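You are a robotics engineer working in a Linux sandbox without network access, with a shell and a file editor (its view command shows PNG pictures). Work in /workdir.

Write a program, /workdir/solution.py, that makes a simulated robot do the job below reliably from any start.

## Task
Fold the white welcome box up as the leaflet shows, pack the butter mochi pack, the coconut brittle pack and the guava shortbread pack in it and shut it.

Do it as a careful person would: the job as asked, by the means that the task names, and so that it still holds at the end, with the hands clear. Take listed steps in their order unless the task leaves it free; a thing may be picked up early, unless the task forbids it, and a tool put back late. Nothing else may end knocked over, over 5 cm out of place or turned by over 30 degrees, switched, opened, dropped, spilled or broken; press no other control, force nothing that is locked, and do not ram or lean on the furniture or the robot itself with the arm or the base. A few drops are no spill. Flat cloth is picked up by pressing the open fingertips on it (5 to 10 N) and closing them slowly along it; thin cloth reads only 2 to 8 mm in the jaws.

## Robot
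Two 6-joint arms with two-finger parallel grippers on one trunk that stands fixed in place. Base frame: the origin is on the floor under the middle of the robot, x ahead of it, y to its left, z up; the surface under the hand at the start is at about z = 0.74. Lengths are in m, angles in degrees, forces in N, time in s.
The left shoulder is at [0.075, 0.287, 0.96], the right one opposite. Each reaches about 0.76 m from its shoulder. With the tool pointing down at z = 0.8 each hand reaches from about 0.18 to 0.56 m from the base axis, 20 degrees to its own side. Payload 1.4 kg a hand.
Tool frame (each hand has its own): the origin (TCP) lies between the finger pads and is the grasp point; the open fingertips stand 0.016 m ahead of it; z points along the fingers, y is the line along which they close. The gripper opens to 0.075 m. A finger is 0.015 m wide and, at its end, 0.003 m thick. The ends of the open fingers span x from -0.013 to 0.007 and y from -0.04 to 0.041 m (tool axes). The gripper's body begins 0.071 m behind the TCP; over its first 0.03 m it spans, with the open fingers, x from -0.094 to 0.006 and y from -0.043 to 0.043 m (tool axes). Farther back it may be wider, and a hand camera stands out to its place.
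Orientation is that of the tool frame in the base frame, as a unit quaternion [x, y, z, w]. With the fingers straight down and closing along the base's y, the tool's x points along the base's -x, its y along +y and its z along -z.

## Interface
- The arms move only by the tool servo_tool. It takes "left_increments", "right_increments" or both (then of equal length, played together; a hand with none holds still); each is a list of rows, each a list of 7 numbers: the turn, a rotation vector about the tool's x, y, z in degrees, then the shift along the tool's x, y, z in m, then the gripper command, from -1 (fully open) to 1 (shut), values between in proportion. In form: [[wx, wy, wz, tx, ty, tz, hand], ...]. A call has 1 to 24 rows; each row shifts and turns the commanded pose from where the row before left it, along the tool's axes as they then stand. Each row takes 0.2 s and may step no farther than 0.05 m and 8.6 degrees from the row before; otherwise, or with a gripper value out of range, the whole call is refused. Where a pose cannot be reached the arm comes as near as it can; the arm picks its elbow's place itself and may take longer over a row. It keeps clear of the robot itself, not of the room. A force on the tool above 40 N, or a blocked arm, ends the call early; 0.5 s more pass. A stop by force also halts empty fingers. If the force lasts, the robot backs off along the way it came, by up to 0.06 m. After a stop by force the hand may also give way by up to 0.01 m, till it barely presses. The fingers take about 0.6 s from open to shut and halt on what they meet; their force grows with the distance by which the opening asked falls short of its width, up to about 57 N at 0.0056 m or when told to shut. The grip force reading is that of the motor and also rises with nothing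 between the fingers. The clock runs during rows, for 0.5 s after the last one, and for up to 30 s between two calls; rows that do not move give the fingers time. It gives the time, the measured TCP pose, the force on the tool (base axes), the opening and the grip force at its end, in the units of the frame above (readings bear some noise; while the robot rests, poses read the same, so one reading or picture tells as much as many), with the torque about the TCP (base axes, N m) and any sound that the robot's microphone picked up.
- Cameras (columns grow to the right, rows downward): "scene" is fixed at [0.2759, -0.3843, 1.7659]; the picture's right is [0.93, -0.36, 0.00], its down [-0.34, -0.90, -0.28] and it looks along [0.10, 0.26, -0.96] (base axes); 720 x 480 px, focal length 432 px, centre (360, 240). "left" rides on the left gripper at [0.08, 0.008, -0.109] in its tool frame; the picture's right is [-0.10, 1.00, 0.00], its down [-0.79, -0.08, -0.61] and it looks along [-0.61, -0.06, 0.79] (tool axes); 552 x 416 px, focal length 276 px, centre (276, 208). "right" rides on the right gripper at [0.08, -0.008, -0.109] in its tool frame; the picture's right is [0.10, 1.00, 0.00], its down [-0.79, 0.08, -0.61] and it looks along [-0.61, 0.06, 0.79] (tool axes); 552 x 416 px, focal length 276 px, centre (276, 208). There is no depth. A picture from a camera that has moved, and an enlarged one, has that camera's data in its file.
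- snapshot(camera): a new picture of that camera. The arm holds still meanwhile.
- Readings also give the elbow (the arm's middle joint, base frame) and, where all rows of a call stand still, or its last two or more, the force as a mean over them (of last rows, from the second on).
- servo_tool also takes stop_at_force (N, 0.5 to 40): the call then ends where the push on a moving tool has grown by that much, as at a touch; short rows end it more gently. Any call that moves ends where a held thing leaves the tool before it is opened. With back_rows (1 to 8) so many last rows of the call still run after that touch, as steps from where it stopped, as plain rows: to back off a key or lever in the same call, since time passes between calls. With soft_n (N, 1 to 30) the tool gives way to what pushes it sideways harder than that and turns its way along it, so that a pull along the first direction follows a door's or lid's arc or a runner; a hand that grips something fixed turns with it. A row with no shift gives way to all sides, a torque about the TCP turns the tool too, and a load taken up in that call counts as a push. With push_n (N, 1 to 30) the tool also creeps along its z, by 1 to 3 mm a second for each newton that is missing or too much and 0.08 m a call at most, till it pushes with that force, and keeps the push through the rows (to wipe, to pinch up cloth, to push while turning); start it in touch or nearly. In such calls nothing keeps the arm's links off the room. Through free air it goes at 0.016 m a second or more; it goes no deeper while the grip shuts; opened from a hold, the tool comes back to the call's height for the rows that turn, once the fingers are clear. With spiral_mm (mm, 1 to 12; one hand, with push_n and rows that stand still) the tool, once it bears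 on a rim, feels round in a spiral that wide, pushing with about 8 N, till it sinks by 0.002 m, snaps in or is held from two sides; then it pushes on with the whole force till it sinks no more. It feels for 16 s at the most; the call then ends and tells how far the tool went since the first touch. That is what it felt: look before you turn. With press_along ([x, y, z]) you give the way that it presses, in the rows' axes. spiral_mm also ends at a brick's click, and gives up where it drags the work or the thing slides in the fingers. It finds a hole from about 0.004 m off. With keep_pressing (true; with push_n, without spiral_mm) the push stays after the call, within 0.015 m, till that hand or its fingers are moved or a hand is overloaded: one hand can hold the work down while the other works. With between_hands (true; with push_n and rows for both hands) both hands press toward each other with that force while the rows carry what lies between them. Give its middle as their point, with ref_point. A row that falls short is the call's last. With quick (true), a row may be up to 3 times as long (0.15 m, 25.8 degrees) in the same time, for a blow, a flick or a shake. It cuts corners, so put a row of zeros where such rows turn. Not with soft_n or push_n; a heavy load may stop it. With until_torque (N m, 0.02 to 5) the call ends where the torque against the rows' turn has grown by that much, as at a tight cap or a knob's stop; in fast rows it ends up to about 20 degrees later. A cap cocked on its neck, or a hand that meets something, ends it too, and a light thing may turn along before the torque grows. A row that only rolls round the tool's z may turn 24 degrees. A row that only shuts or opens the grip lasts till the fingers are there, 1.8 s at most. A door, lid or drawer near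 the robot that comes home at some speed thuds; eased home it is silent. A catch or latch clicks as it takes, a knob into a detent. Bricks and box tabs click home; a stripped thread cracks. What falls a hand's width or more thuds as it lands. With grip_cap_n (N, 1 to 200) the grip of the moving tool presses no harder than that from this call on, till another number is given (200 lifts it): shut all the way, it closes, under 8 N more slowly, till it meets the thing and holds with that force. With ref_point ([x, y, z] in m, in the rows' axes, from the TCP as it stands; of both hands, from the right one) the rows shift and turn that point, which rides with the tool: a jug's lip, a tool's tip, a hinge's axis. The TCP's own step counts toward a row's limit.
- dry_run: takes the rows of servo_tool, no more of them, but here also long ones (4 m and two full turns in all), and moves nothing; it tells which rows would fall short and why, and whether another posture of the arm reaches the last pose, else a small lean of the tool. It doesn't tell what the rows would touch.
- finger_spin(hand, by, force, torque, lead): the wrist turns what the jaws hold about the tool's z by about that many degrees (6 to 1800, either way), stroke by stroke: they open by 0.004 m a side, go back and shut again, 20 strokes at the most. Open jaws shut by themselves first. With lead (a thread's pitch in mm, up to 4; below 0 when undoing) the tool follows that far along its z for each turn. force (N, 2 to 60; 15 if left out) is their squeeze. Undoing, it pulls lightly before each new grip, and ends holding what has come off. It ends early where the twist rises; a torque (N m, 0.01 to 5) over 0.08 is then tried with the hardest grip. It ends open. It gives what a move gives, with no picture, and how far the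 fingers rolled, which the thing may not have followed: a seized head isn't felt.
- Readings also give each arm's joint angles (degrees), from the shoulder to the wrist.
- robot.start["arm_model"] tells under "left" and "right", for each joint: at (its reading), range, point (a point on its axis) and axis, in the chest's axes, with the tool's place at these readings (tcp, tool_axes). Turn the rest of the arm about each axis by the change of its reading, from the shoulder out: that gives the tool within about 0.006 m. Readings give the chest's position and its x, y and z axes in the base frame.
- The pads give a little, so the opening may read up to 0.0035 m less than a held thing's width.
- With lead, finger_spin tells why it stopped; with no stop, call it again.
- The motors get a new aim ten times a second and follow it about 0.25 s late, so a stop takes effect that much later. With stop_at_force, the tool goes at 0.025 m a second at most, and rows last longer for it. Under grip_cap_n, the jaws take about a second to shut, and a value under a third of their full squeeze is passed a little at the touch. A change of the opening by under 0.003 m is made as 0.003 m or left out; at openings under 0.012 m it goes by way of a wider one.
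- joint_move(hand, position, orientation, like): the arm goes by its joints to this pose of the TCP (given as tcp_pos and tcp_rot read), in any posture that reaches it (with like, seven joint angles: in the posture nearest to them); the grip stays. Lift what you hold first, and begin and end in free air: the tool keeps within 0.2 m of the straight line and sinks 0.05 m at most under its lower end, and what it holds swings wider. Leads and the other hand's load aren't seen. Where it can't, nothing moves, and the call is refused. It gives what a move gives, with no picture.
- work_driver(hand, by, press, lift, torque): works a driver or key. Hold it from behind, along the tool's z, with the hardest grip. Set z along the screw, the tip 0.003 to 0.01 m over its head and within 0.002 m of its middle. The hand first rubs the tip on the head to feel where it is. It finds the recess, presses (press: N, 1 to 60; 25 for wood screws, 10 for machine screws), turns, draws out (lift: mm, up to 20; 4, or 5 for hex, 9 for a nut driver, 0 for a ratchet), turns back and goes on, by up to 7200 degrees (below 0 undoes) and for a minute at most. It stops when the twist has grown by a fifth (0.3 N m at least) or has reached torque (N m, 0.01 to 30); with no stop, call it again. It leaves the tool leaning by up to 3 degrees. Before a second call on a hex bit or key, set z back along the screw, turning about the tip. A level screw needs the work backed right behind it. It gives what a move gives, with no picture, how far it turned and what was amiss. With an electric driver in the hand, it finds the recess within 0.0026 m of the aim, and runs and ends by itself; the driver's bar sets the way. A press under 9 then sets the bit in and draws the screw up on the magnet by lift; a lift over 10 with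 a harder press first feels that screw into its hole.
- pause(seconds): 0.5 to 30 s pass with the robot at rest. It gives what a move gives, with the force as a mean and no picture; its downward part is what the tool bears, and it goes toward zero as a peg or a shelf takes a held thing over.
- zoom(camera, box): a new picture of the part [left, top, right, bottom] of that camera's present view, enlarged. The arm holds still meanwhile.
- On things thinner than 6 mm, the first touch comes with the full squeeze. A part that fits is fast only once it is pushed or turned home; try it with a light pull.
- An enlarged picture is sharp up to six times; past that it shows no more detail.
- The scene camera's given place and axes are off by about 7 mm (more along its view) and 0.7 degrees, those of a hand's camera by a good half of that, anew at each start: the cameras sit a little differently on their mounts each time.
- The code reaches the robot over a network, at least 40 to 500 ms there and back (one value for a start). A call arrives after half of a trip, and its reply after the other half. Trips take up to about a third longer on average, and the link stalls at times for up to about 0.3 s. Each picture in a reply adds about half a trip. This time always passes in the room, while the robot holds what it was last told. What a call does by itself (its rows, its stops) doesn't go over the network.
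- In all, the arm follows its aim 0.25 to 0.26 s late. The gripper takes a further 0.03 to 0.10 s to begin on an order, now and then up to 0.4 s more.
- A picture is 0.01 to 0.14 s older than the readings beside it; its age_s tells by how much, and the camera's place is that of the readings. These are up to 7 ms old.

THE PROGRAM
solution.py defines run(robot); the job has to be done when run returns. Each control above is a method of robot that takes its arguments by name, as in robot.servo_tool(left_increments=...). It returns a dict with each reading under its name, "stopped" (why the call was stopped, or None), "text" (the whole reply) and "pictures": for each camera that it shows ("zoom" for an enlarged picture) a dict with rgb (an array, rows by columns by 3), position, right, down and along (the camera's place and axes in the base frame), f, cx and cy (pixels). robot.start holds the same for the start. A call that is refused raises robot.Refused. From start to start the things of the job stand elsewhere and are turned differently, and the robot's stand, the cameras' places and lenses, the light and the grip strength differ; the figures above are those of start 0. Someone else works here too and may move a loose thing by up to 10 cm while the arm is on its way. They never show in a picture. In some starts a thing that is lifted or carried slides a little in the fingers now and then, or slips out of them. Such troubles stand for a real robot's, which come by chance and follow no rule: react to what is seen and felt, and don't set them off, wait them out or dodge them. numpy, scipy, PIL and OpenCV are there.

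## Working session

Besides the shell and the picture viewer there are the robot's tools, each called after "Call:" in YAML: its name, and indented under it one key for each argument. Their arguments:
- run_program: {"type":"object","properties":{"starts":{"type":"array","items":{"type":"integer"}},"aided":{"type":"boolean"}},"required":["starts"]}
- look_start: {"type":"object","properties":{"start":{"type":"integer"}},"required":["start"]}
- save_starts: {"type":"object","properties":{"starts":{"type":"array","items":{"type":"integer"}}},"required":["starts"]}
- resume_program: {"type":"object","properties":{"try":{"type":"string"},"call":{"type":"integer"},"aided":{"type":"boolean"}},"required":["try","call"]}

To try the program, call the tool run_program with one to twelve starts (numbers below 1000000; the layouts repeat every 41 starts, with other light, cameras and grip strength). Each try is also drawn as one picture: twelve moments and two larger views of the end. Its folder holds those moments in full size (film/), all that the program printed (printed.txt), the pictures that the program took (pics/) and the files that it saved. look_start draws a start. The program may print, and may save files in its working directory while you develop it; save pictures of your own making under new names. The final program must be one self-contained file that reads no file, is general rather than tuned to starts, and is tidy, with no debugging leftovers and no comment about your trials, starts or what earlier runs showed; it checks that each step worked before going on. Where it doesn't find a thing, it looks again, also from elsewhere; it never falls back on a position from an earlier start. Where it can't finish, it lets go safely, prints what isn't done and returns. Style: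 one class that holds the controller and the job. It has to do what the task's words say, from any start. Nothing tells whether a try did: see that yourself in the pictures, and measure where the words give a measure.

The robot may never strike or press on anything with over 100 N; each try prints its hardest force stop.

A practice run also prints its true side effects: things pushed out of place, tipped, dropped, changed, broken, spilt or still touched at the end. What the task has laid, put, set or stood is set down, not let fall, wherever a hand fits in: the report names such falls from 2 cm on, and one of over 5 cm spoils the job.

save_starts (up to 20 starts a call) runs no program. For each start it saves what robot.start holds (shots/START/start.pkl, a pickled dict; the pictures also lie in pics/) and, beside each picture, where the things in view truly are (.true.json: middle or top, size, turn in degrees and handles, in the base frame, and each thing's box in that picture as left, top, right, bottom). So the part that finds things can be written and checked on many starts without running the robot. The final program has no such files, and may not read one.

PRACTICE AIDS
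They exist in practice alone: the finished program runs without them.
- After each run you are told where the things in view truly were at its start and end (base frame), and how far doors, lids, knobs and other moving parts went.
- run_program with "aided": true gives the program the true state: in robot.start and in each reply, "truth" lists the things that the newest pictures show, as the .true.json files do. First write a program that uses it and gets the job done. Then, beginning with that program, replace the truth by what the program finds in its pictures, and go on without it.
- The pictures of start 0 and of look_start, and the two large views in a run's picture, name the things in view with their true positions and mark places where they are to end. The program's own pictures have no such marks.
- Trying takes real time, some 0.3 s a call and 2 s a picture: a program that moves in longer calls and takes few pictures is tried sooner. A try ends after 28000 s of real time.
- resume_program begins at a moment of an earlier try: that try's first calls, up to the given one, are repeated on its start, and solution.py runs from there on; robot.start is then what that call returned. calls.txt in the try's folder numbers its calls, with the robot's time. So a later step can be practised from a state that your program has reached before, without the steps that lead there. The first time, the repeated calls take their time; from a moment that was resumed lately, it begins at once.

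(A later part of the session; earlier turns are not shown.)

```bash
cd /workdir/dev && sed -n 420,850p final.py
```

```text
    """The tool's pose for a pack at this place; the grip is its pitch, its lean and its shift along the pack."""
    pitch, lean, shift = grip
    axes = turn(UP, place[2])
    rot = axes @ spin([lean, 0, 0]) @ spin([0, pitch, 0]) @ frame(-UP, np.array([1.0, 0, 0]))
    height = max(7, 3 + 30 * abs(sin(lean))) + 7 * abs(sin(pitch)) + up
    return (np.r_[place[:2], height] + axes @ [shift, 0, 0]) * MM + UP * TABLE - rot[:, 2] * TIP, rot


def vantages(name):
    """Two spots from which a crease's angle shows well: over it, and well inside it."""
    _, (_, y), (across, along), _ = CREASES[name]
    if across:
        return [(across * x, min(y + 85, 250), 90) for x in (95, -38)]
    return [(0, y - along * inside, 0) for inside in (15, 130)]


class BoxPacker:
    """The controller for both arms, and the job. Places in the box's frame and openings are in mm, all else in m."""

    def __init__(self, robot):
        self.robot = robot
        self.reading = robot.start
        chest = np.array(robot.start["chest position"])
        self.arms, self.flaws, self.mounts = {}, {}, {}
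        for hand in HANDS:
            model = robot.start["arm_model"][hand]
            axes = np.array(model["axis"])[JOINTS]
            self.arms[hand] = dict(
                at=np.radians(np.array(model["at"])[JOINTS]),
                range=np.radians(np.array(model["range"])[JOINTS]),
                point=np.array(model["point"])[JOINTS] + chest,
                axis=axes / np.linalg.norm(axes, axis=1)[:, None],
                tcp=np.array(model["tcp"]) + chest,
                rot=Rotation.from_matrix(np.array(model["tool_axes"]).T).as_matrix())
            self.flaws[hand] = FLAW_MEAN.copy()
            view, (p, rot) = make_view(robot.start["pictures"][hand], True), self.read(hand)
            self.mounts[hand] = rot.T @ (view["eye"] - p / MM), rot.T @ view["rot"]
        self.sent = {hand: self.read(hand) for hand in HANDS}
        self.command = {hand: self.pose(hand) for hand in HANDS}
        self.opening = {hand: 75.0 for hand in HANDS}
        self.shape = np.r_[450.0, -150.0, 180.0, np.zeros(len(CREASES))]
        self.heard = ""
        self.depth = 0.605
        self.places = {}
        self.row = 0.0
        self.holder = None

    # ---------------------------------------------------------------- the arms

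    def read(self, hand):
        return (np.array(self.reading[hand + "_tcp_pos"]),
                Rotation.from_quat(self.reading[hand + "_tcp_rot"]).as_matrix())

    def pose(self, hand):
        """Where the tool truly is."""
        (p, rot), (shift, twist) = self.read(hand), self.error(hand, self.joints(hand))
        return p + shift, twist @ rot

    def joints(self, hand):
        return np.radians(np.array(self.reading[hand + "_joint angles"])[JOINTS])

    def width(self, hand):
        return self.reading[hand + "_grip_width"] / MM

    def force(self, hand):
        return np.array(self.reading[hand + "_force"])

    def shoulder(self, hand):
        return self.arms[hand]["point"][0] * [1, 1, 0]

    def forward(self, hand, q):
        """Place and orientation of the tool, and a point on each joint's axis with that axis."""
        arm = self.arms[hand]
        rot, shift, points, axes = np.eye(3), np.zeros(3), [], []
        for point, axis, angle in zip(arm["point"], arm["axis"], q - arm["at"]):
            points.append(rot @ point + shift)
            axes.append(rot @ axis)
            rot = rot @ cv2.Rodrigues(axis * angle)[0]
            shift = points[-1] - rot @ point
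        return rot @ arm["tcp"] + shift, rot @ arm["rot"], np.array(points), np.array(axes)

    def error(self, hand, q, flaws=None):
        """The shift and the turn from where the tool is read to where it is, at these joint angles."""
        flaws = self.flaws[hand] if flaws is None else flaws
        p, rot, points, axes = self.forward(hand, q)
        masses = [(1, 1.0, (points[1] + points[2]) / 2), (2, 1.3, 0.7 * points[2] + 0.3 * points[3]),
                  (3, 0.4, points[3]), (4, 0.4, points[4]), (5, 0.8, p - 0.1 * rot[:, 2])]
        torque = sum(9.8 * mass * np.sum(np.cross(UP, at - points) * axes, 1) * (np.arange(6) <= joint)
                     for joint, mass, at in masses)
        true, true_rot, _, _ = self.forward(hand, q + np.radians(flaws[:6] + flaws[6:12] * torque))
        return true - p, true_rot @ rot.T

    def inverse(self, hand, p, rot, q=None):
        """Joint angles for a pose, and how far inside their ranges they are (below 0: out of reach)."""
        arm = self.arms[hand]
        low, high = arm["range"].T
        offset = np.radians(self.flaws[hand][:6])
        if q is None:
            out = p - 0.2 * rot[:, 2] - self.shoulder(hand)
            q = np.r_[np.arctan2(out[1], out[0]), np.radians([30, 100, 60, 90, 0])]
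            q[0] *= np.sign(arm["axis"][0, 2])
            _, now_rot, _, axes = self.forward(hand, q)
            twist = now_rot.T @ rot
            q[5] = np.arctan2(twist[1, 0] - twist[0, 1], twist[0, 0] + twist[1, 1]) * (axes[5] @ now_rot[:, 2])
        for _ in range(30):
            now, now_rot, points, axes = self.forward(hand, q + offset)
            error = np.r_[p - now, 0.2 * np.radians(spin_of(rot @ now_rot.T))]
            if np.linalg.norm(error) < 1e-4:
                spare = np.degrees(np.minimum(q - low, high - q).min())
                return q, min(spare, np.degrees(q[2]) - STRETCHED, (self.depth - points[4, 0]) / MM / 2)
            jacobian = np.vstack([np.cross(axes, now - points).T, 0.2 * axes.T])
            step = jacobian.T @ np.linalg.solve(jacobian @ jacobian.T + 1e-4 * np.eye(6), error)
            q = np.clip(q + step * min(1, 0.4 / np.abs(step).max()), low, high)
        return q, -STRETCHED - np.linalg.norm(error) / MM

    def room(self, hand, poses):
        """The least margin of the joints along these poses, in degrees."""
        q, least = None, 180
        for pose in poses:
            q, margin = self.inverse(hand, pose[0], pose[1], q)
            least = min(least, margin)
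        return least

    def within_reach(self, hand, p, rot, seed=None):
        """The place nearest to p, toward the shoulder, that the tool can take, with its joint angles."""
        back = unit((self.shoulder(hand) - p) * [1, 1, 0])
        for nearer in np.arange(0, 0.12, 0.012):
            q, margin = self.inverse(hand, p + back * nearer, rot, seed)
            if margin > 3:
                return p + back * nearer, q
        return p, self.inverse(hand, p, rot, seed)[0]

    def eased(self, hand, tip, rot, margin=8, most=64):
        """This orientation, pointed away from the shoulder as far as the arm needs to bring the fingertips there."""
        axis, best = np.cross(tip - self.shoulder(hand), UP), (-np.inf, rot)
        for more in range(0, most, 4):
            tilted = turn(axis, more) @ rot
            spare = self.inverse(hand, tip - tilted[:, 2] * TIP, tilted)[1]
            if spare > best[0]:
                best = spare + 1, tilted
            if spare > margin:
                break
        return best[1]

    def bearing(self, hand, p, rot, force, at=None):
        """The command that makes the soft arm push with this force while the tool is at (p, rot)."""
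        q, _ = self.inverse(hand, p, rot, self.joints(hand))
        now, now_rot, points, axes = self.forward(hand, q)
        at = p + rot[:, 2] * TIP if at is None else at
        torque = np.cross(axes, at + now - p - points) @ force
        bent, bent_rot, _, _ = self.forward(hand, q + torque * (1 / STIFFNESS + np.radians(self.flaws[hand][6:12])))
        return p + bent - now, bent_rot @ now_rot.T @ rot

    def rows(self, hand, way, step, sweep, count):
        """The rows that take the tool through these true poses, each with the opening to have on the way there."""
        p0, rot0 = self.sent[hand]
        q, rows = self.joints(hand), []
        for p, rot, *opening in way:
            self.command[hand] = p, rot
            if opening:
                self.opening[hand] = float(np.clip(opening[0], 0, 75))
            q, _ = self.inverse(hand, p, rot, q)
            shift, twist = self.error(hand, q)
            p, rot = p - shift, twist.T @ rot
            angles = spin_of(rot0.T @ rot)
            n = int(max(count, np.ceil(np.linalg.norm(p - p0) / step), np.ceil(np.linalg.norm(angles) / sweep)))
            for i in range(n):
                here = rot0 @ spin(angles * i / n)
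                rows.append([float(v) for v in (*angles / n, *here.T @ (p - p0) / n, 1 - self.opening[hand] / 37.5)])
            p0, rot0 = p, rot
        self.sent[hand] = p0, rot0
        return rows

    def move(self, hand, way, step=0.03, sweep=7.0, count=1, **options):
        """Runs a hand through a list of (place, orientation[, opening]); False if it fell short."""
        rows = self.rows(hand, way, step, sweep, count)
        for first in range(0, len(rows), 24):
            self.reading = self.robot.servo_tool(**{hand + "_increments": rows[first:first + 24]}, **options)
            self.heard += "".join(line for line in self.reading["text"].splitlines() if "heard" in line)
            if self.reading["stopped"] or hand + " hand out of reach" in self.reading["text"]:
                self.regain(hand)
                return False
        return True

    def regain(self, stopped):
        """A call that ends early leaves the hands commanded to where they are: one that held the box presses again."""
        for hand in HANDS:
            if hand == stopped or self.force(hand)[2] < 14:
                self.sent[hand], self.command[hand] = self.read(hand), self.pose(hand)
                if hand == self.holder != stopped:
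                    self.bear_down(hand)

    def bear_down(self, hand):
        """Holds the box down with a hand that touches it."""
        self.holder = None
        p, rot = self.pose(hand)[0], self.command[hand][1]
        self.move(hand, [self.bearing(hand, p + UP * 2 * MM, rot, -23 * UP)], count=3)
        self.holder = hand

    def shift(self, hand, by, **options):
        p, rot = self.command[hand]
        return self.move(hand, [(p + by, rot)], **options)

    def jaws(self, hand, opening, **options):
        return self.move(hand, [(*self.command[hand], opening)], **options)

    def wait(self, seconds):
        self.reading = self.robot.pause(seconds=seconds)

    def follow(self, hand, way, tries=1, limit=14, sink=3, most=np.inf):
        """Goes through the poses one by one and makes up for the soft arm's lag; False if it is borne up too hard."""
        lag = self.command[hand][0] - self.pose(hand)[0]
        for p, rot, *opening in way:
            for _ in range(tries):
                lag = np.clip(lag / MM, [-limit, -limit, -sink], [limit, limit, 12]) * MM
                for _ in range(3):
                    self.move(hand, [(p + lag, rot, *opening)], step=0.012)
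                    if "left the tool" not in self.reading["text"]:
                        break
                miss = p - self.pose(hand)[0]
                lag += 0.9 * miss
                if np.linalg.norm(miss) < 1.5 * MM:
                    break
            if self.force(hand)[2] > most:
                return False
        return True

    def raised(self, hand, p, rot, height):
        """The pose over this one with the fingertips at that height or more, and its joint angles."""
        tip = p + rot[:, 2] * TIP
        tip[2] = max(tip[2], height)
        rot = self.eased(hand, tip, rot, 7, 32)
        p, q = self.within_reach(hand, tip - rot[:, 2] * TIP, rot)
        return p, rot, q

    def travel(self, hand, p, rot, opening, height=0.845):
        """Goes up to a free height, across with the wrist turning the way it can, and down to the pose."""
        for _ in range(3):
            p0, rot0 = self.pose(hand)
            self.sent[hand] = self.sent[hand] if np.linalg.norm(self.command[hand][0] - p0) < 0.03 else self.read(hand)
            start, start_rot, q0 = self.raised(hand, p0, rot0, height)
            end, end_rot, q1 = self.raised(hand, p, rot, height)
            n = int(max(1, np.ceil(np.degrees(np.abs(q1 - q0).max()) / 12)))
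            way = [(start, start_rot)]
            for s in np.arange(1, n) / n:
                between = self.raised(hand, start + s * (end - start), self.forward(hand, q0 + s * (q1 - q0))[1], 0)
                way.append((*between[:2], opening))
            way.append((end, end_rot, opening))
            shares = np.minimum(np.array([26, 14, 6, 0]) * MM / (np.linalg.norm(end - p) + 1e-6), 1)
            way += [(p + s * (end - p), rot @ spin(s * spin_of(rot.T @ end_rot))) for s in shares]
            if self.move(hand, way, step=0.035, sweep=8, grip_cap_n=200):
                return True
        return False

    def touch(self, hand, depth=28, step=1.2):
        """Lowers the hand till it bears on something."""
        for _ in range(int(depth / step)):
            self.shift(hand, -UP * step * MM)
            if self.force(hand)[2] > 8:
                return
        raise RuntimeError("the %s hand found nothing under it" % hand)

    def lift(self, hand, by=60):
        """Takes the load off a pressing hand where it stands, then raises it."""
        p, rot = self.pose(hand)
        self.holder = None if hand == self.holder else self.holder
        top, _ = self.within_reach(hand, p + UP * by * MM, rot, self.joints(hand))
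        self.move(hand, [(p + UP * 2 * MM, rot), (p + UP * 8 * MM, rot), (top, rot)], count=2)

    def park(self, hand, height=0.845):
        side = 1 if hand == "left" else -1
        self.travel(hand, np.array([0.25, side * 0.42, 0.97]), frame(-UP, np.array([-1.0, -side * 0.5, 0])), 75, height)

    # ---------------------------------------------------------------- the box's frame

    def axes(self):
        return turn(UP, self.shape[2])

    def at(self, x, y, z=0.0):
        """A point of the box's frame (mm) in the base frame."""
        return UP * TABLE + (np.r_[self.shape[:2], 0] + self.axes() @ [x, y, z]) * MM

    def along(self, x, y, z=0.0):
        return self.axes() @ unit([x, y, z])

    def angle(self, name):
        return self.shape[2 + PANELS.index(name)]

    def bent(self, angles):
        """The present shape with these creases at other angles."""
        shape = self.shape.copy()
        for name, angle in angles.items():
            shape[2 + PANELS.index(name)] = angle
        return shape

    def panel(self, name, angle=None):
        """A panel's crease point and its unit vectors: to the free edge, along the crease, out of its inner face."""
        _, point, outward, _ = CREASES[name]
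        rot, shift = (part[PANELS.index(name)] for part in layout(self.bent({} if angle is None else {name: angle})))
        out = rot @ [*outward, 0]
        return (rot @ [*point, CARD / 2] + shift) * MM, out, np.cross(out, rot[:, 2]), rot[:, 2]

    # ---------------------------------------------------------------- seeing

    def camera(self, hand, tool, q, flaws):
        """Place (mm) and axes of a hand's camera, and the true TCP, from the tool's pose as it is read."""
        shift, twist = self.error(hand, q, flaws)
        p, rot = (tool[0] + shift) / MM, twist @ tool[1]
        eye, axes = self.mounts[hand]
        return dict(eye=p + rot @ (eye + flaws[12:15]), rot=rot @ spin(flaws[15:]) @ axes, pivot=p)

    def view(self, hand):
        view = make_view(self.robot.snapshot(camera=hand)["pictures"][hand], True)
        eye, axes = self.mounts[hand]
        rot = view["rot"] @ axes.T
        view.update(hand=hand, tool=((view["eye"] - rot @ eye) * MM, rot), q=self.joints(hand),
                    spread=[0.3, 0.3, 1.2, 0.3, 0.3, 0.2])
        return {**view, **self.camera(hand, view["tool"], view["q"], self.flaws[hand])}

    def overview(self, middle, size):
        """The scene camera's enlarged view of the table around this point, this far to each side."""
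        whole = make_view(self.robot.start["pictures"]["scene"], False)
        corners = pixels(whole, np.array([middle / MM + [x * size[0], y * size[1], 0] for x in (-1, 1) for y in (-1, 1)]))
        frame_size = np.array(whole["blind"].shape[::-1])
        half = frame_size * min(0.5, np.max(np.ptp(corners, axis=0) / frame_size) / 2)
        centre = np.clip((corners.max(0) + corners.min(0)) / 2, half, frame_size - half)
        reply = self.robot.zoom(camera="scene", box=[int(v) for v in (*centre - half, *centre + half)])
        view = make_view(reply["pictures"]["zoom"], False)
        return {**view, "pivot": view["eye"], "spread": [0.1, 0.1, 8, 0.01, 0.01, 0.01]}

    def locate(self, view, tries, spread, panels=None, enough=0.62):
        """The shape that fits a view best, the view put right, and the share of the box's rims that it bears out.

        Each try is a tilt of the camera and a search (reach, swing, gap); they end once the share is enough."""
        best = -np.inf, self.shape.copy(), view, 0
        for tilt, *area in tries:
            tilted = displaced(view, np.r_[0, 0, 0, tilt, 0])
            for shape in search(tilted, self.shape, *area, panels) if area else [self.shape]:
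                shape, seen, _ = refine(tilted, shape, spread, panels=panels)
                good, total = agreement(seen, shape, panels)
                if good - 0.4 * total > best[0]:
                    best = good - 0.4 * total, shape, seen, good / (total + 8)
            if best[3] > enough:
                break
        return best[1:]

    def find_blank(self):
        """Place and turn of the flat box, from the scene camera or else from the right hand's."""
        area = (160, 240), 54, 8
        view = self.overview(np.array([0.45, -0.2, TABLE]), (280, 480))
        shape, _, share = self.locate(view, [(LEVEL, *area)], FLAT)
        for y in (-0.2, -0.33, -0.07):
            if share < 0.66:
                self.hover("right", np.array([0.32, y, 1.0]), frame(-UP, np.array([-1.0, 0, 0])), 75)
                view = {**self.view("right"), "spread": [0.3, 0.3, 8, 2.5, 2.5, 0.3]}
                shape, _, share = self.locate(view, [(tilt, *area) for tilt in TILTS], FLAT, enough=0.8)
                self.park("right")
        if share < 0.66:
            raise RuntimeError("the flat box is not to be seen")
        return shape[:3]

    def get_bearings(self):
        """Finds the flat box and calibrates the arms on it; anew if it was moved meanwhile."""
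        for hand in HANDS:
            self.park(hand)
        place = self.find_blank()
        for _ in range(3):
            self.shape[:3] = before = place
            self.depth = max(0.605, place[0] * MM + 0.12)
            done = self.calibrate()
            place = self.find_blank()
            if done and np.linalg.norm(place - before) < 10:
                return
        raise RuntimeError("the hands' cameras cannot make out the box")

    def fit(self, view, loose):
        """The box's shape in a view, the view put right and the share of rims borne out, leaving out loose creases."""
        creases, panels = np.where(self.shape[3:] > 5, 2.5, 1), ~carried(loose)
        if self.holder:
            found = self.locate(view, [(LEVEL,)], np.r_[2, 2, 0.7, creases], panels)
            if found[2] > 0.5:
                return found
        return self.locate(view, [(LEVEL,), (LEVEL, 30, 10, 5), (LEVEL, 128, 36, 8)], np.r_[10, 10, 4, creases], panels)

    def glance(self, hand, *loose, least=0.58):
        """Takes the box's shape from the hand's picture if that shows it plainly, and gives the picture."""
        shape, seen, share = self.fit(self.view(hand), loose)
        if share > least:
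            self.shape = shape
            return seen

    def look(self, hand, *loose):
        """Finds the box in the hand's picture, if need be from higher up and from other sides."""
        seen, side = self.glance(hand, *loose), 1 if hand == "right" else -1
        height = max(0.94, self.pose(hand)[0][2] - TIP)
        for x, y, roll, least in ((0, 100, 0, 0.55), (60, 100, 50, 0.5), (0, 100 if self.holder else 0, -40, 0.45)):
            if not seen:
                rot = frame(-UP, turn(UP, side * roll) @ [-1, 0, 0])
                self.hover(hand, self.at(x, side * y), rot, self.opening[hand], height)
                seen = self.glance(hand, *loose, least=least)
        if not seen:
            raise RuntimeError("the box is not to be made out")
        return seen

    def measure(self, hand, spots, ranges, height=215, lean=0):
        """Looks down from over these spots (x, y, roll) and finds the angles of creases, each within its range.

        One view alone is misled by a panel that it sees square on or edge-on."""
        sights, index = [], [2 + PANELS.index(name) for name in ranges]
        for x, y, roll in spots:
            rot = turn(self.along(1, 0), lean) @ frame(-UP, self.along(cos(roll), sin(roll)))
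            self.hover(hand, self.at(x, y, height), rot, 75, TABLE + (105 if height < 250 else 250) * MM)
            sights.append((self.look(hand, *ranges), self.shape.copy()))

        def merit(angles):
            merits = []
            for seen, shape in sights:
                shape[index] = angles
                good, total = agreement(seen, shape, carried(ranges))
                merits.append((good - 0.4 * total) * min(1, 0.2 + max(breadth(seen, shape, name) for name in ranges) / 14))
            return sum(merits)

        self.shape[index] = max(itertools.product(*(range(*limits) for limits in ranges.values())), key=merit)

    def hover(self, hand, p, rot, opening, height=0.845):
        self.travel(hand, *self.raised(hand, p, rot, height)[:2], opening, height)

    def approach(self, hand, target, opening, height=0.845):
        """Goes over the pose that target() gives, looks at the box from there, and goes down to where it then is."""
        for _ in range(0 if self.holder else 4):
            p, rot = target()[:2]
```

```bash
cd /workdir/dev && sed -n 850,1250p final.py
```

```text
            p, rot = target()[:2]
            self.hover(hand, p, rot, opening, height)
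            self.look(hand)
            if np.linalg.norm(target()[0] - p) < 20 * MM:
                break
        p, rot = target()[:2]
        heights = [up * MM for up in (55, 45, 30, 15, 0) if not up or self.room(hand, [(p + UP * up * MM, rot)]) > 4]
        self.travel(hand, p + UP * heights[0], rot, opening, height)
        self.follow(hand, [(p + UP * up, rot) for up in heights[1:]])

    def calibrate(self):
        """Looks at the flat blank with both hands from several postures, and finds what is amiss in the arms."""
        sights, tips = [], {}
        self.flaws = {hand: FLAW_MEAN.copy() for hand in HANDS}
        stations = {"right": [(40, 0, 110, 0, 0, 90), (0, -40, 60, 0, 0, 45), (60, -40, 170, -35, -20, 45),
                              (120, 200, 110, -35, 0, 45), (120, 40, 60, 0, 25, -45), (0, -40, 60, 20, 0, -45),
                              (60, -60, 110, -30, -15, -90), (120, 160, 60, -15, 25, -90)],
                    "left": [(60, -60, 110, 10, 10, 0), (120, -20, 110, -15, -15, 0), (170, -60, 60, 45, 25, 45),
                             (0, -40, 60, 45, -20, 45), (-40, -80, 60, -15, 25, 45), (170, -200, 170, -20, 25, 0),
                             (0, -200, 110, 45, 0, -90), (120, -40, 150, -15, 25, -90)]}
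        for hand, spots in stations.items():
            lights = []
            for x, y, z, lean, pitch, roll in spots:
                upright = frame(-UP, turn(UP, roll) @ [-1, 0, 0])
                rot = self.eased(hand, self.at(x, y, z), spin([-lean, -pitch, 0]) @ upright)
                if self.inverse(hand, self.at(x, y, z), rot)[1] < 3:
                    continue
                self.travel(hand, self.at(x, y, z) - rot[:, 2] * TIP, rot, 75)
                view = self.view(hand)
                lights.append(view["light"])
                view["spread"] = [0.3, 0.3, 8, 2.5, 2.5, 0.3]
                shape, seen, _ = self.locate(view, [(tilt, 54, 9, 6) for tilt in TILTS], FLAT, enough=0.8)
                shape, seen, information = refine({**seen, "spread": [8, 8, 8, 3, 3, 3]}, shape, FLAT * 1e-4)
                good, total = agreement(seen, shape)
                if good > 0.8 * total > 50:
                    scatter = np.linalg.inv(information[-6:, -6:]) + np.diag([0.5] * 3 + [0.1] * 3) ** 2
                    sights.append((seen, shape, np.linalg.inv(np.linalg.cholesky(scatter))))
                    tips[hand] = {**view, "light": np.percentile(lights, 70, axis=0)}
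                    self.adjust(sights, tips if len(lights) > 2 else {})
            self.park(hand)
            if sum(seen["hand"] == hand for seen, _, _ in sights) < 3:
                return False
        return True

    def adjust(self, sights, tips):
        """Fits the arms' flaws and the blank's pose to where the cameras saw themselves and the fingertips."""
        corners = np.array([[5.5, -39.5, TIP / MM], [5.5, 39.5, TIP / MM]])

        def tip_pixels(hand, flaws):
            eye, axes = self.mounts[hand]
            return pixels({**tips[hand], "eye": eye + flaws[12:15], "rot": spin(flaws[15:]) @ axes}, corners)

        seen_tips = {hand: [fingertip(tips[hand]["light"], near) for near in tip_pixels(hand, FLAW_MEAN)] for hand in tips}

        def misfits(x):
            flaws = dict(zip(HANDS, x[3:].reshape(2, -1)))
            parts = [(x[:3] - self.shape[:3]) / [30, 30, 3]] + [(f - FLAW_MEAN) / FLAW_SPREAD for f in flaws.values()]
            parts += [np.ravel(tip_pixels(hand, flaws[hand]) - seen_tips[hand]) for hand in tips]
            for seen, shape, whiten in sights:
                camera = self.camera(seen["hand"], seen["tool"], seen["q"], flaws[seen["hand"]])
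                rot = turn(UP, shape[2] - x[2])
                eye = rot @ (camera["eye"] - [*x[:2], 0]) + [*shape[:2], 0]
                twist = rot @ camera["rot"] @ seen["rot"].T
                parts.append(whiten @ np.r_[eye + twist @ (seen["pivot"] - seen["eye"]) - seen["pivot"], spin_of(twist)])
            return np.concatenate(parts)

        fit = least_squares(misfits, np.r_[self.shape[:3], np.ravel([self.flaws[hand] for hand in HANDS])],
                            loss="soft_l1", f_scale=2, max_nfev=12)
        self.shape[:3] = fit.x[:3]
        self.flaws = dict(zip(HANDS, fit.x[3:].reshape(2, -1)))
        self.command = {hand: self.pose(hand) for hand in HANDS}

    # ---------------------------------------------------------------- folding

    def pinch(self, name, over, dwell, bias):
        """Pins a panel's parent with one finger and works the panel up with the other.

        A low panel is taken by its free edge and rocked up; one that stands is folded over and held there.
        On a flat one both fingers must touch down, one on the card and one on the desk: the bias tilts the hand."""
        hand = "right"
        _, point, outward, depth = CREASES[name]
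        angle = self.angle(name)
        flat, low = angle < 9, angle < 45
        near = self.along(*outward)[0] < -0.7
        inset = 14 if flat else min(66 - depth * max(cos(angle - 8), 0), depth + 8)
        opening = depth + 23 if flat else 75
        level = bias - np.degrees(CARD / opening) if flat else 0
        steepest = 32 if near else 38 if flat else 44

        def pose(lean, width, pitch, side, up=0.0):
            inward = -self.along(*outward)
            axis = np.cross(UP, inward)
            rot = turn(axis, lean) @ turn(inward, pitch) @ frame(-UP, side * axis)
            middle = self.at(*point, CARD + up) + (inward * inset - turn(axis, lean) @ inward * width / 2) * MM
            return middle - rot @ [0.007 if side * pitch < 0 else -0.008 if pitch else 0, 0, TIP], rot

        def ease(grip):
            ends = pose(level, opening, *grip, 15), pose(steepest, depth, *grip)
            return min(self.room(hand, ends), 4) - abs(grip[0]) / 20 + 0.01 * self.room(hand, ends[:1])

        pitches = (0, 8, -8) if flat else (0, 12, -12, 24, -24)
        grip = max(((pitch, side) for pitch in pitches for side in (1, -1)), key=ease)
        self.approach(hand, lambda: pose(level, opening, *grip, 4), opening)
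        self.touch(hand)
        load, pivot = 25, self.at(*point, CARD) - self.along(*outward) * inset * MM
        borne = self.bearing(hand, *pose(level, opening, *grip), -self.force(hand)[2] * UP, pivot)
        up = (self.command[hand][0] - borne[0])[2] / MM

        def pressed(lean, width, shove=0.0, short=0.0):
            """The tool leant about its pinned finger, with the jaws told to close this much past the width."""
            push = -load * UP - shove * self.along(*outward)
            return (*self.bearing(hand, *pose(lean, width, *grip, up), push, pivot), width - short)

        def press(*step, gain=0.15, **options):
            nonlocal up
            self.move(hand, [pressed(*step)], **options)
            up = np.clip(up - gain * (load - self.force(hand)[2]), -8, 12)

        for count in (4, 1):
            press(level, opening, gain=0.3, count=count, grip_cap_n=200)
        if low:
            lean = level
            for _ in range(8):
                before = self.width(hand)
                press(lean, before - 2, 0, 8, count=2, grip_cap_n=14)
                if before - self.width(hand) < 1:
                    if before < opening - 5 or not flat:
                        break
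                    lean += 0.8
            pinned, leans = self.width(hand) - depth * cos(angle), np.linspace(0, steepest - level, 9)[1:]
            rises = np.minimum(depth * sin(angle) + pinned * sin(leans), depth)
            widths = pinned * cos(leans) + np.sqrt(depth ** 2 - rises ** 2) - leans / 9
            shorts = np.minimum(8, widths - pinned * sin(over) / sin(over - leans))
            self.move(hand, [pressed(level + lean, width, 5, short) for lean, width, short in zip(leans, widths, shorts)],
                      sweep=4.5)
            lean = steepest
        else:
            for bend in np.linspace(30, over, 8):
                x, z = 0.75 * depth * cos(bend) + inset, 0.75 * depth * sin(bend) - CARD
                x = max(x, 9)
                lean = np.clip(np.degrees(np.arctan2(z, x)), 0, steepest)
                press(lean, x / cos(lean), np.interp(bend, (50, 110, 150, 175), (0, 9, 9, 5)), count=2, grip_cap_n=30)
        self.wait(4 if low else dwell)
        load = 16
        self.move(hand, [pressed(lean, width, 2) for width in np.linspace(self.width(hand), 75, 11)[1:]], grip_cap_n=200)
        self.lift(hand, 20)
        self.measure(hand, vantages(name), {name: (max(int(angle) - 12, -2), int(0.66 * over) + 8, 2)})

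    def crease(self, name, x, over, dwell, rest):
        """With the box at this x, folds a panel up from the desk and bends it over, so that it stays standing."""
        for attempt, bias in enumerate((-0.5, -1.3, 0.3) * 4):
            self.station(x, 25 if attempt else 10)
            self.pinch(name, over, dwell, bias)
            if self.angle(name) > rest:
                return
        raise RuntimeError("the %s would not fold up" % name)

    def station(self, x, within=10):
        """Brings the box to this x in its row, square to the robot as soon as it has a wall to be moved by."""
        centre = np.array([x, self.row])
        if self.angle("right side") > 55:
            self.carry(centre, 180, within)
        else:
            self.slide(centre, max(within, 18))

    def slide(self, centre, within):
        """Slides the flat blank over the table with two fingertips pressed on its base."""
        hand = "right"
        for _ in range(3):
            if np.linalg.norm(centre - self.shape[:2] * MM) < within * MM:
                return
            self.approach(hand, lambda: (self.at(25, 0, 8) + UP * TIP, frame(-UP, self.along(1, 0))), 75)
            self.touch(hand)
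            p, rot = self.pose(hand)
            way = np.r_[centre - self.shape[:2] * MM, 0]
            length = np.linalg.norm(way) / MM
            twist = np.clip(wrap(180 - self.shape[2]), -0.3 * length, 0.3 * length)
            self.move(hand, [self.bearing(hand, p, rot, -20 * UP)])
            self.move(hand, [self.bearing(hand, p + way * s, turn(UP, twist * s) @ rot, 12 * unit(way) - 20 * UP)
                             for s in np.linspace(0, 1.1, 7)], count=2)
            self.shape[:3] += *(self.pose(hand)[0] - p)[:2] / MM, twist / 2
            self.lift(hand, 80)
            self.look(hand)

    def carry(self, centre, yaw, within):
        """Moves the box over the table by the side wall that faces the robot."""
        hand = "right"

        def poses(side):
            way, twist = np.r_[centre - self.shape[:2] * MM, 0], wrap(yaw - self.shape[2])
            p, middle = self.at(88.5, 0, 18) + UP * TIP, self.at(0, 0)
            return [(middle + way * s + turn(UP, twist * s) @ (p - middle),
                     turn(UP, twist * s) @ frame(-UP, self.along(0, side))) for s in np.linspace(0, 1, 6)]

        for _ in range(3):
            if np.linalg.norm(centre / MM - self.shape[:2]) < within and abs(wrap(yaw - self.shape[2])) < within / 2:
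                return
            side = max((1, -1), key=lambda side: self.room(hand, poses(side)))
            self.approach(hand, lambda: (poses(side)[0][0] + self.along(1, 0) * 6 * MM, poses(side)[0][1]), 40)
            self.move(hand, [(*poses(side)[0], 0)], count=6, grip_cap_n=25)
            if self.width(hand) > 1:
                self.move(hand, poses(side), step=0.012, sweep=4)
                self.follow(hand, poses(side)[-1:], tries=3, sink=0)
                self.shape[:3] = *centre / MM, yaw
            self.jaws(hand, 30, count=2, grip_cap_n=200)
            self.lift(hand, 50)
            self.measure(hand, vantages("right side")[1:], {"right side": (50, 104, 2)})

    def apart(self, hand, poses, least):
        """An orientation, leaning away from the other hand, with which all of poses(orientation) are in reach."""
        side = 1 if hand == "right" else -1
        away = unit((poses(np.eye(3))[0][0] - self.shoulder(hand)) * [1, 1, 0])
        best = -np.inf, None
        for more in range(0, 56, 4):
            rot = frame(self.along(0, side) * -np.tan(np.radians(least)) + away * np.tan(np.radians(more)) - UP,
                        self.along(1, 0))
            way = poses(rot)
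            spare = self.room(hand, [(way[0][0] + UP * 45 * MM, way[0][1])] + way)
            if spare > best[0]:
                best = spare + 1, rot
            if spare > 8:
                break
        return best[1]

    def hold(self, hand, x, y):
        """Pins the base to the table with the shut fingers."""
        def pose(rot):
            return self.at(x, y, CARD + 5) - rot[:, 2] * TIP, rot

        rot = self.apart(hand, lambda rot: [pose(rot)], 18)
        self.approach(hand, lambda: pose(rot), 0)
        self.touch(hand)
        self.bear_down(hand)

    def withdraw(self, hand):
        """Takes a hand up and out of the other one's way."""
        if self.pose(hand)[0][2] < 0.86:
            self.lift(hand, 70)
        p = self.at(40, 230 if hand == "right" else -320, 200)
        self.hover(hand, p, frame(-UP, self.along(1, 0)), self.opening[hand])

    def bend_over(self, name, over):
        """Pushes a standing side over and down with the shut right fingers, so that it springs back to square."""
        hand, first, depth = "right", min(self.angle(name) - 8, 80), CREASES[name][3]

        def pose(angle, rot, clear=0.0):
            hinge, out, _, normal = self.panel(name, angle)
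            radius, points = depth - np.interp(angle, (70, 135), (18, 12)), finger_points() @ rot.T
            points = points[points @ out < (depth + 1 - radius) * MM + max(0, np.min(points @ out))]
            tip = hinge + (self.along(0, 1) * 50 + out * radius - normal * (CARD / 2 + clear)) * MM
            return tip - normal * np.max(points @ normal) - rot[:, 2] * TIP, rot

        angles = np.linspace(first, 135, 6)[1:]
        rot = self.apart(hand, lambda rot: [pose(first, rot, 7)] + [pose(a, rot) for a in angles], 10)
        self.approach(hand, lambda: pose(first, rot, 7), 0)
        self.follow(hand, [pose(a, rot) for a in angles])
        lead = 0.0
        for angle, push in np.linspace((135, 6), (over, 22), 8)[1:]:
            _, out, _, normal = self.panel(name, angle)
            p, lateral = pose(angle, rot)[0], min(push + 2, 18)
            self.move(hand, [self.bearing(hand, p + out * lead, rot, normal * [lateral, lateral, push])], count=2)
            lead = np.clip(lead + 0.5 * (p - self.pose(hand)[0]) @ out, -8 * MM, 8 * MM)
        self.wait(4)
        self.move(hand, [pose(a, rot, 4) for a in (135, 110, 92)], count=2)
        self.lift(hand)
        front, back = (ear for ear in CREASES if CREASES[ear][0] == name)
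        self.measure(hand, vantages(name), {name: (64, 108, 2), back: (-60, 10, 4)})
        self.shape = self.bent({front: self.angle(back)})

    def fold_ear(self, name, hand, dwell):
        """Sweeps an ear in and far past square with the shut fingers, while the other hand holds the base.

        The fingers push low and rise as they go, or the ear's corner would dig into the card below."""
        wall, (side, end), _, length = CREASES[name]
        sign = np.sign(side)

        def pose(angle, clear=0.0):
            height = np.interp(angle, (-5, 70, 150), (9, 25, 11))
            radius = np.interp(angle, (30, 90), (length - 10, 38))
            hinge = self.at(sign * (88 + 45 * cos(self.angle(wall)) * (1 if clear else 0.4)), end, height)
            fold = turn(UP, sign * np.sign(end) * angle)
            out, normal = fold @ self.along(0, end), fold @ self.along(-sign, 0)
            rot = turn(self.along(1, 0), -12 * np.sign(end)) @ frame(-UP, self.along(1, 0))
            if sign > 0:
                rot = rot @ turn(UP, -np.sign(end) * np.interp(angle, (30, 150), (-45, 0)))
            else:
                rot = turn(self.along(0, 1), np.interp(angle, (70, 125), (0, 25))) @ rot
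            tip = hinge + out * radius * MM
            for _ in range(3):
                rot = self.eased(hand, tip, rot, 7)
                points = finger_points() @ rot.T
                points = points[points[:, 2] < (48 - height if clear else 42 - height) * MM]
                tip = (hinge + out * (radius * MM - np.mean(points @ out))
                       - normal * ((CARD / 2 + clear) * MM + np.max(points @ normal)))
            return tip - rot[:, 2] * TIP, rot

        first = min(self.angle(name) - 5, 80)
        angles = np.r_[np.arange(first + 20, 152, 24), 160, 160]
        self.approach(hand, lambda: pose(first, 9), 0)
        if self.follow(hand, [pose(a) for a in angles], most=12):
            self.wait(dwell)
            self.move(hand, [pose(a, 4) for a in (120, 85)])
        self.lift(hand, 50)
        self.measure(hand, [(np.clip(side, -20, 65), 1.7 * end, 0)], {name: (-60, 112, 2)})

    def front_pose(self, u, z, lean, width, pitch):
        """The left tool with its inner fingertip u inside the front crease and z over the table."""
        rot = turn(self.along(0, 1), pitch) @ turn(self.along(1, 0), lean) @ frame(-UP, self.along(1, 0))
        inner = np.sign(rot[:, 1] @ self.along(0, 1)) * rot[:, 1]
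        return self.at(0, u - 91.5, z) - inner * width / 2 * MM - rot[:, 2] * TIP, rot, width

    def front_way(self, rows):
        """The left tool's poses for rows of front_pose, pitched outward as far as the arm needs to reach them."""
        for pitch in range(0, 44, 4):
            way = [self.front_pose(*row, pitch) for row in rows]
            if self.room("left", way) > 7:
                break
        return way

    def wall_grip(self, y, out=0.0):
        """The right tool's pose for gripping the side wall that faces the robot."""
        p = self.at(88.5 + out, y, 18) + UP * TIP
        return p, max((frame(-UP, self.along(0, side)) for side in (1, -1)), key=lambda rot: self.room("right", [(p, rot)]))

    def fold_sides(self):
        self.survey(PACKS)
        rows = [row for row in self.shape[1] - np.arange(0, 41, 10) if row == self.shape[1] or row > -250]
        self.row = max(rows, key=lambda row: min(self.gap(np.array([400, row, 180])), 6)) * MM
        self.crease("right side", min(0.45, self.shape[0] * MM), 135, 4, 62)
        self.crease("left side", 0.40, 135, 4, 62)

    def square_sides(self):
        """Bends both sides far over, while the left hand holds the base, so that they stand square."""
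        self.station(np.interp(self.row, (-0.26, -0.19), (0.385, 0.415)))
        for name, x in (("right side", 0), ("left side", 42)):
            self.withdraw("right")
            if self.holder:
                self.lift("left")
            self.hold("left", x, -40)
            for over in (157, 162, 166):
                self.bend_over(name, over)
                if self.angle(name) > 89:
                    break
            if self.angle(name) < 82:
                raise RuntimeError("the %s would not stand square" % name)

    def fold_ears(self):
        for end, pusher, dwell, rest in (("back", "right", 3, 83), ("front", "left", 0.5, 76)):
            if end == "front":
                self.withdraw("left")
                self.hold("right", 0, 40)
            for name in ("right %s ear" % end, "left %s ear" % end):
                for _ in range(4):
                    self.fold_ear(name, pusher, dwell)
                    if self.angle(name) > rest:
                        break
                else:
                    raise RuntimeError("the %s would not fold in" % name)
        self.withdraw("right")
        self.shape = self.bent({side: min(self.angle(side), 87) for side in ("right side", "left side")})

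    def reach_under(self):
        """Tips the tray back by its near wall and slips the left fingers under the inner wall's free end."""
        rows = [(-116, 30, 53, 0), (-92, 29, 53, 0), (-70, 29, 53, 0), (-69, 46, 46, 0), (-58, 60, 38, 0), (-38, 72, 33, 0),
                (-20, 76, 30, 0), (-60, 62, 38, 0), (-110, 55, 40, 0)]
        self.station(np.interp(self.row, (-0.26, -0.19), (0.385, 0.415)), 35)
        self.hover("left", *self.front_way(rows)[0])
        self.look("left")
        way = self.front_way(rows)
        self.approach("right", lambda: self.wall_grip(0, 2), 45)
        p, rot = self.wall_grip(0)
        self.move("right", [(p, rot, 0)], count=6, grip_cap_n=30)
        hinge, tilt = self.at(0, 91.5), turn(self.along(1, 0), -13)
        self.move("right", [(hinge + tilt @ (p - hinge) + UP * 3 * MM, tilt @ rot)], count=5)
        self.travel("left", *way[0])
        self.follow("left", way[1:3])
        self.move("right", [(p, rot)], count=5)
        self.follow("left", way[3:7])
        self.wait(4)
        self.move("left", way[7:])
        self.jaws("right", 40, count=2, grip_cap_n=200)
        self.lift("right")
        self.measure("left", [(0, -170, 0)], {"front wall": (0, 70, 2)})

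    def roll(self, rows):
        """Takes the inner wall over the ears along these rows, clamps it to the front wall and draws it down."""
        hand = "left"
        rows = rows + [(21, 34, 17, 45), (18, 23, 10, 37), (16, 13, 4, 32), (15, 6, 2, 30), (15, 18, 2, 30)]
        self.withdraw(hand)
        self.hold("right", 0, 45)
        self.hover(hand, *self.front_way(rows)[0])
        self.glance(hand, "front wall")
        *way, high = self.front_way(rows)
        self.approach(hand, lambda: way[0], way[0][2])
        self.follow(hand, way[1:-5])
        self.follow(hand, way[-5:], limit=0)
        self.jaws(hand, 4, count=7)
        for _ in range(3):
            if "click" not in self.heard:
                self.draw_down(*high[:2])
        self.jaws(hand, 30, count=3, grip_cap_n=200)
```

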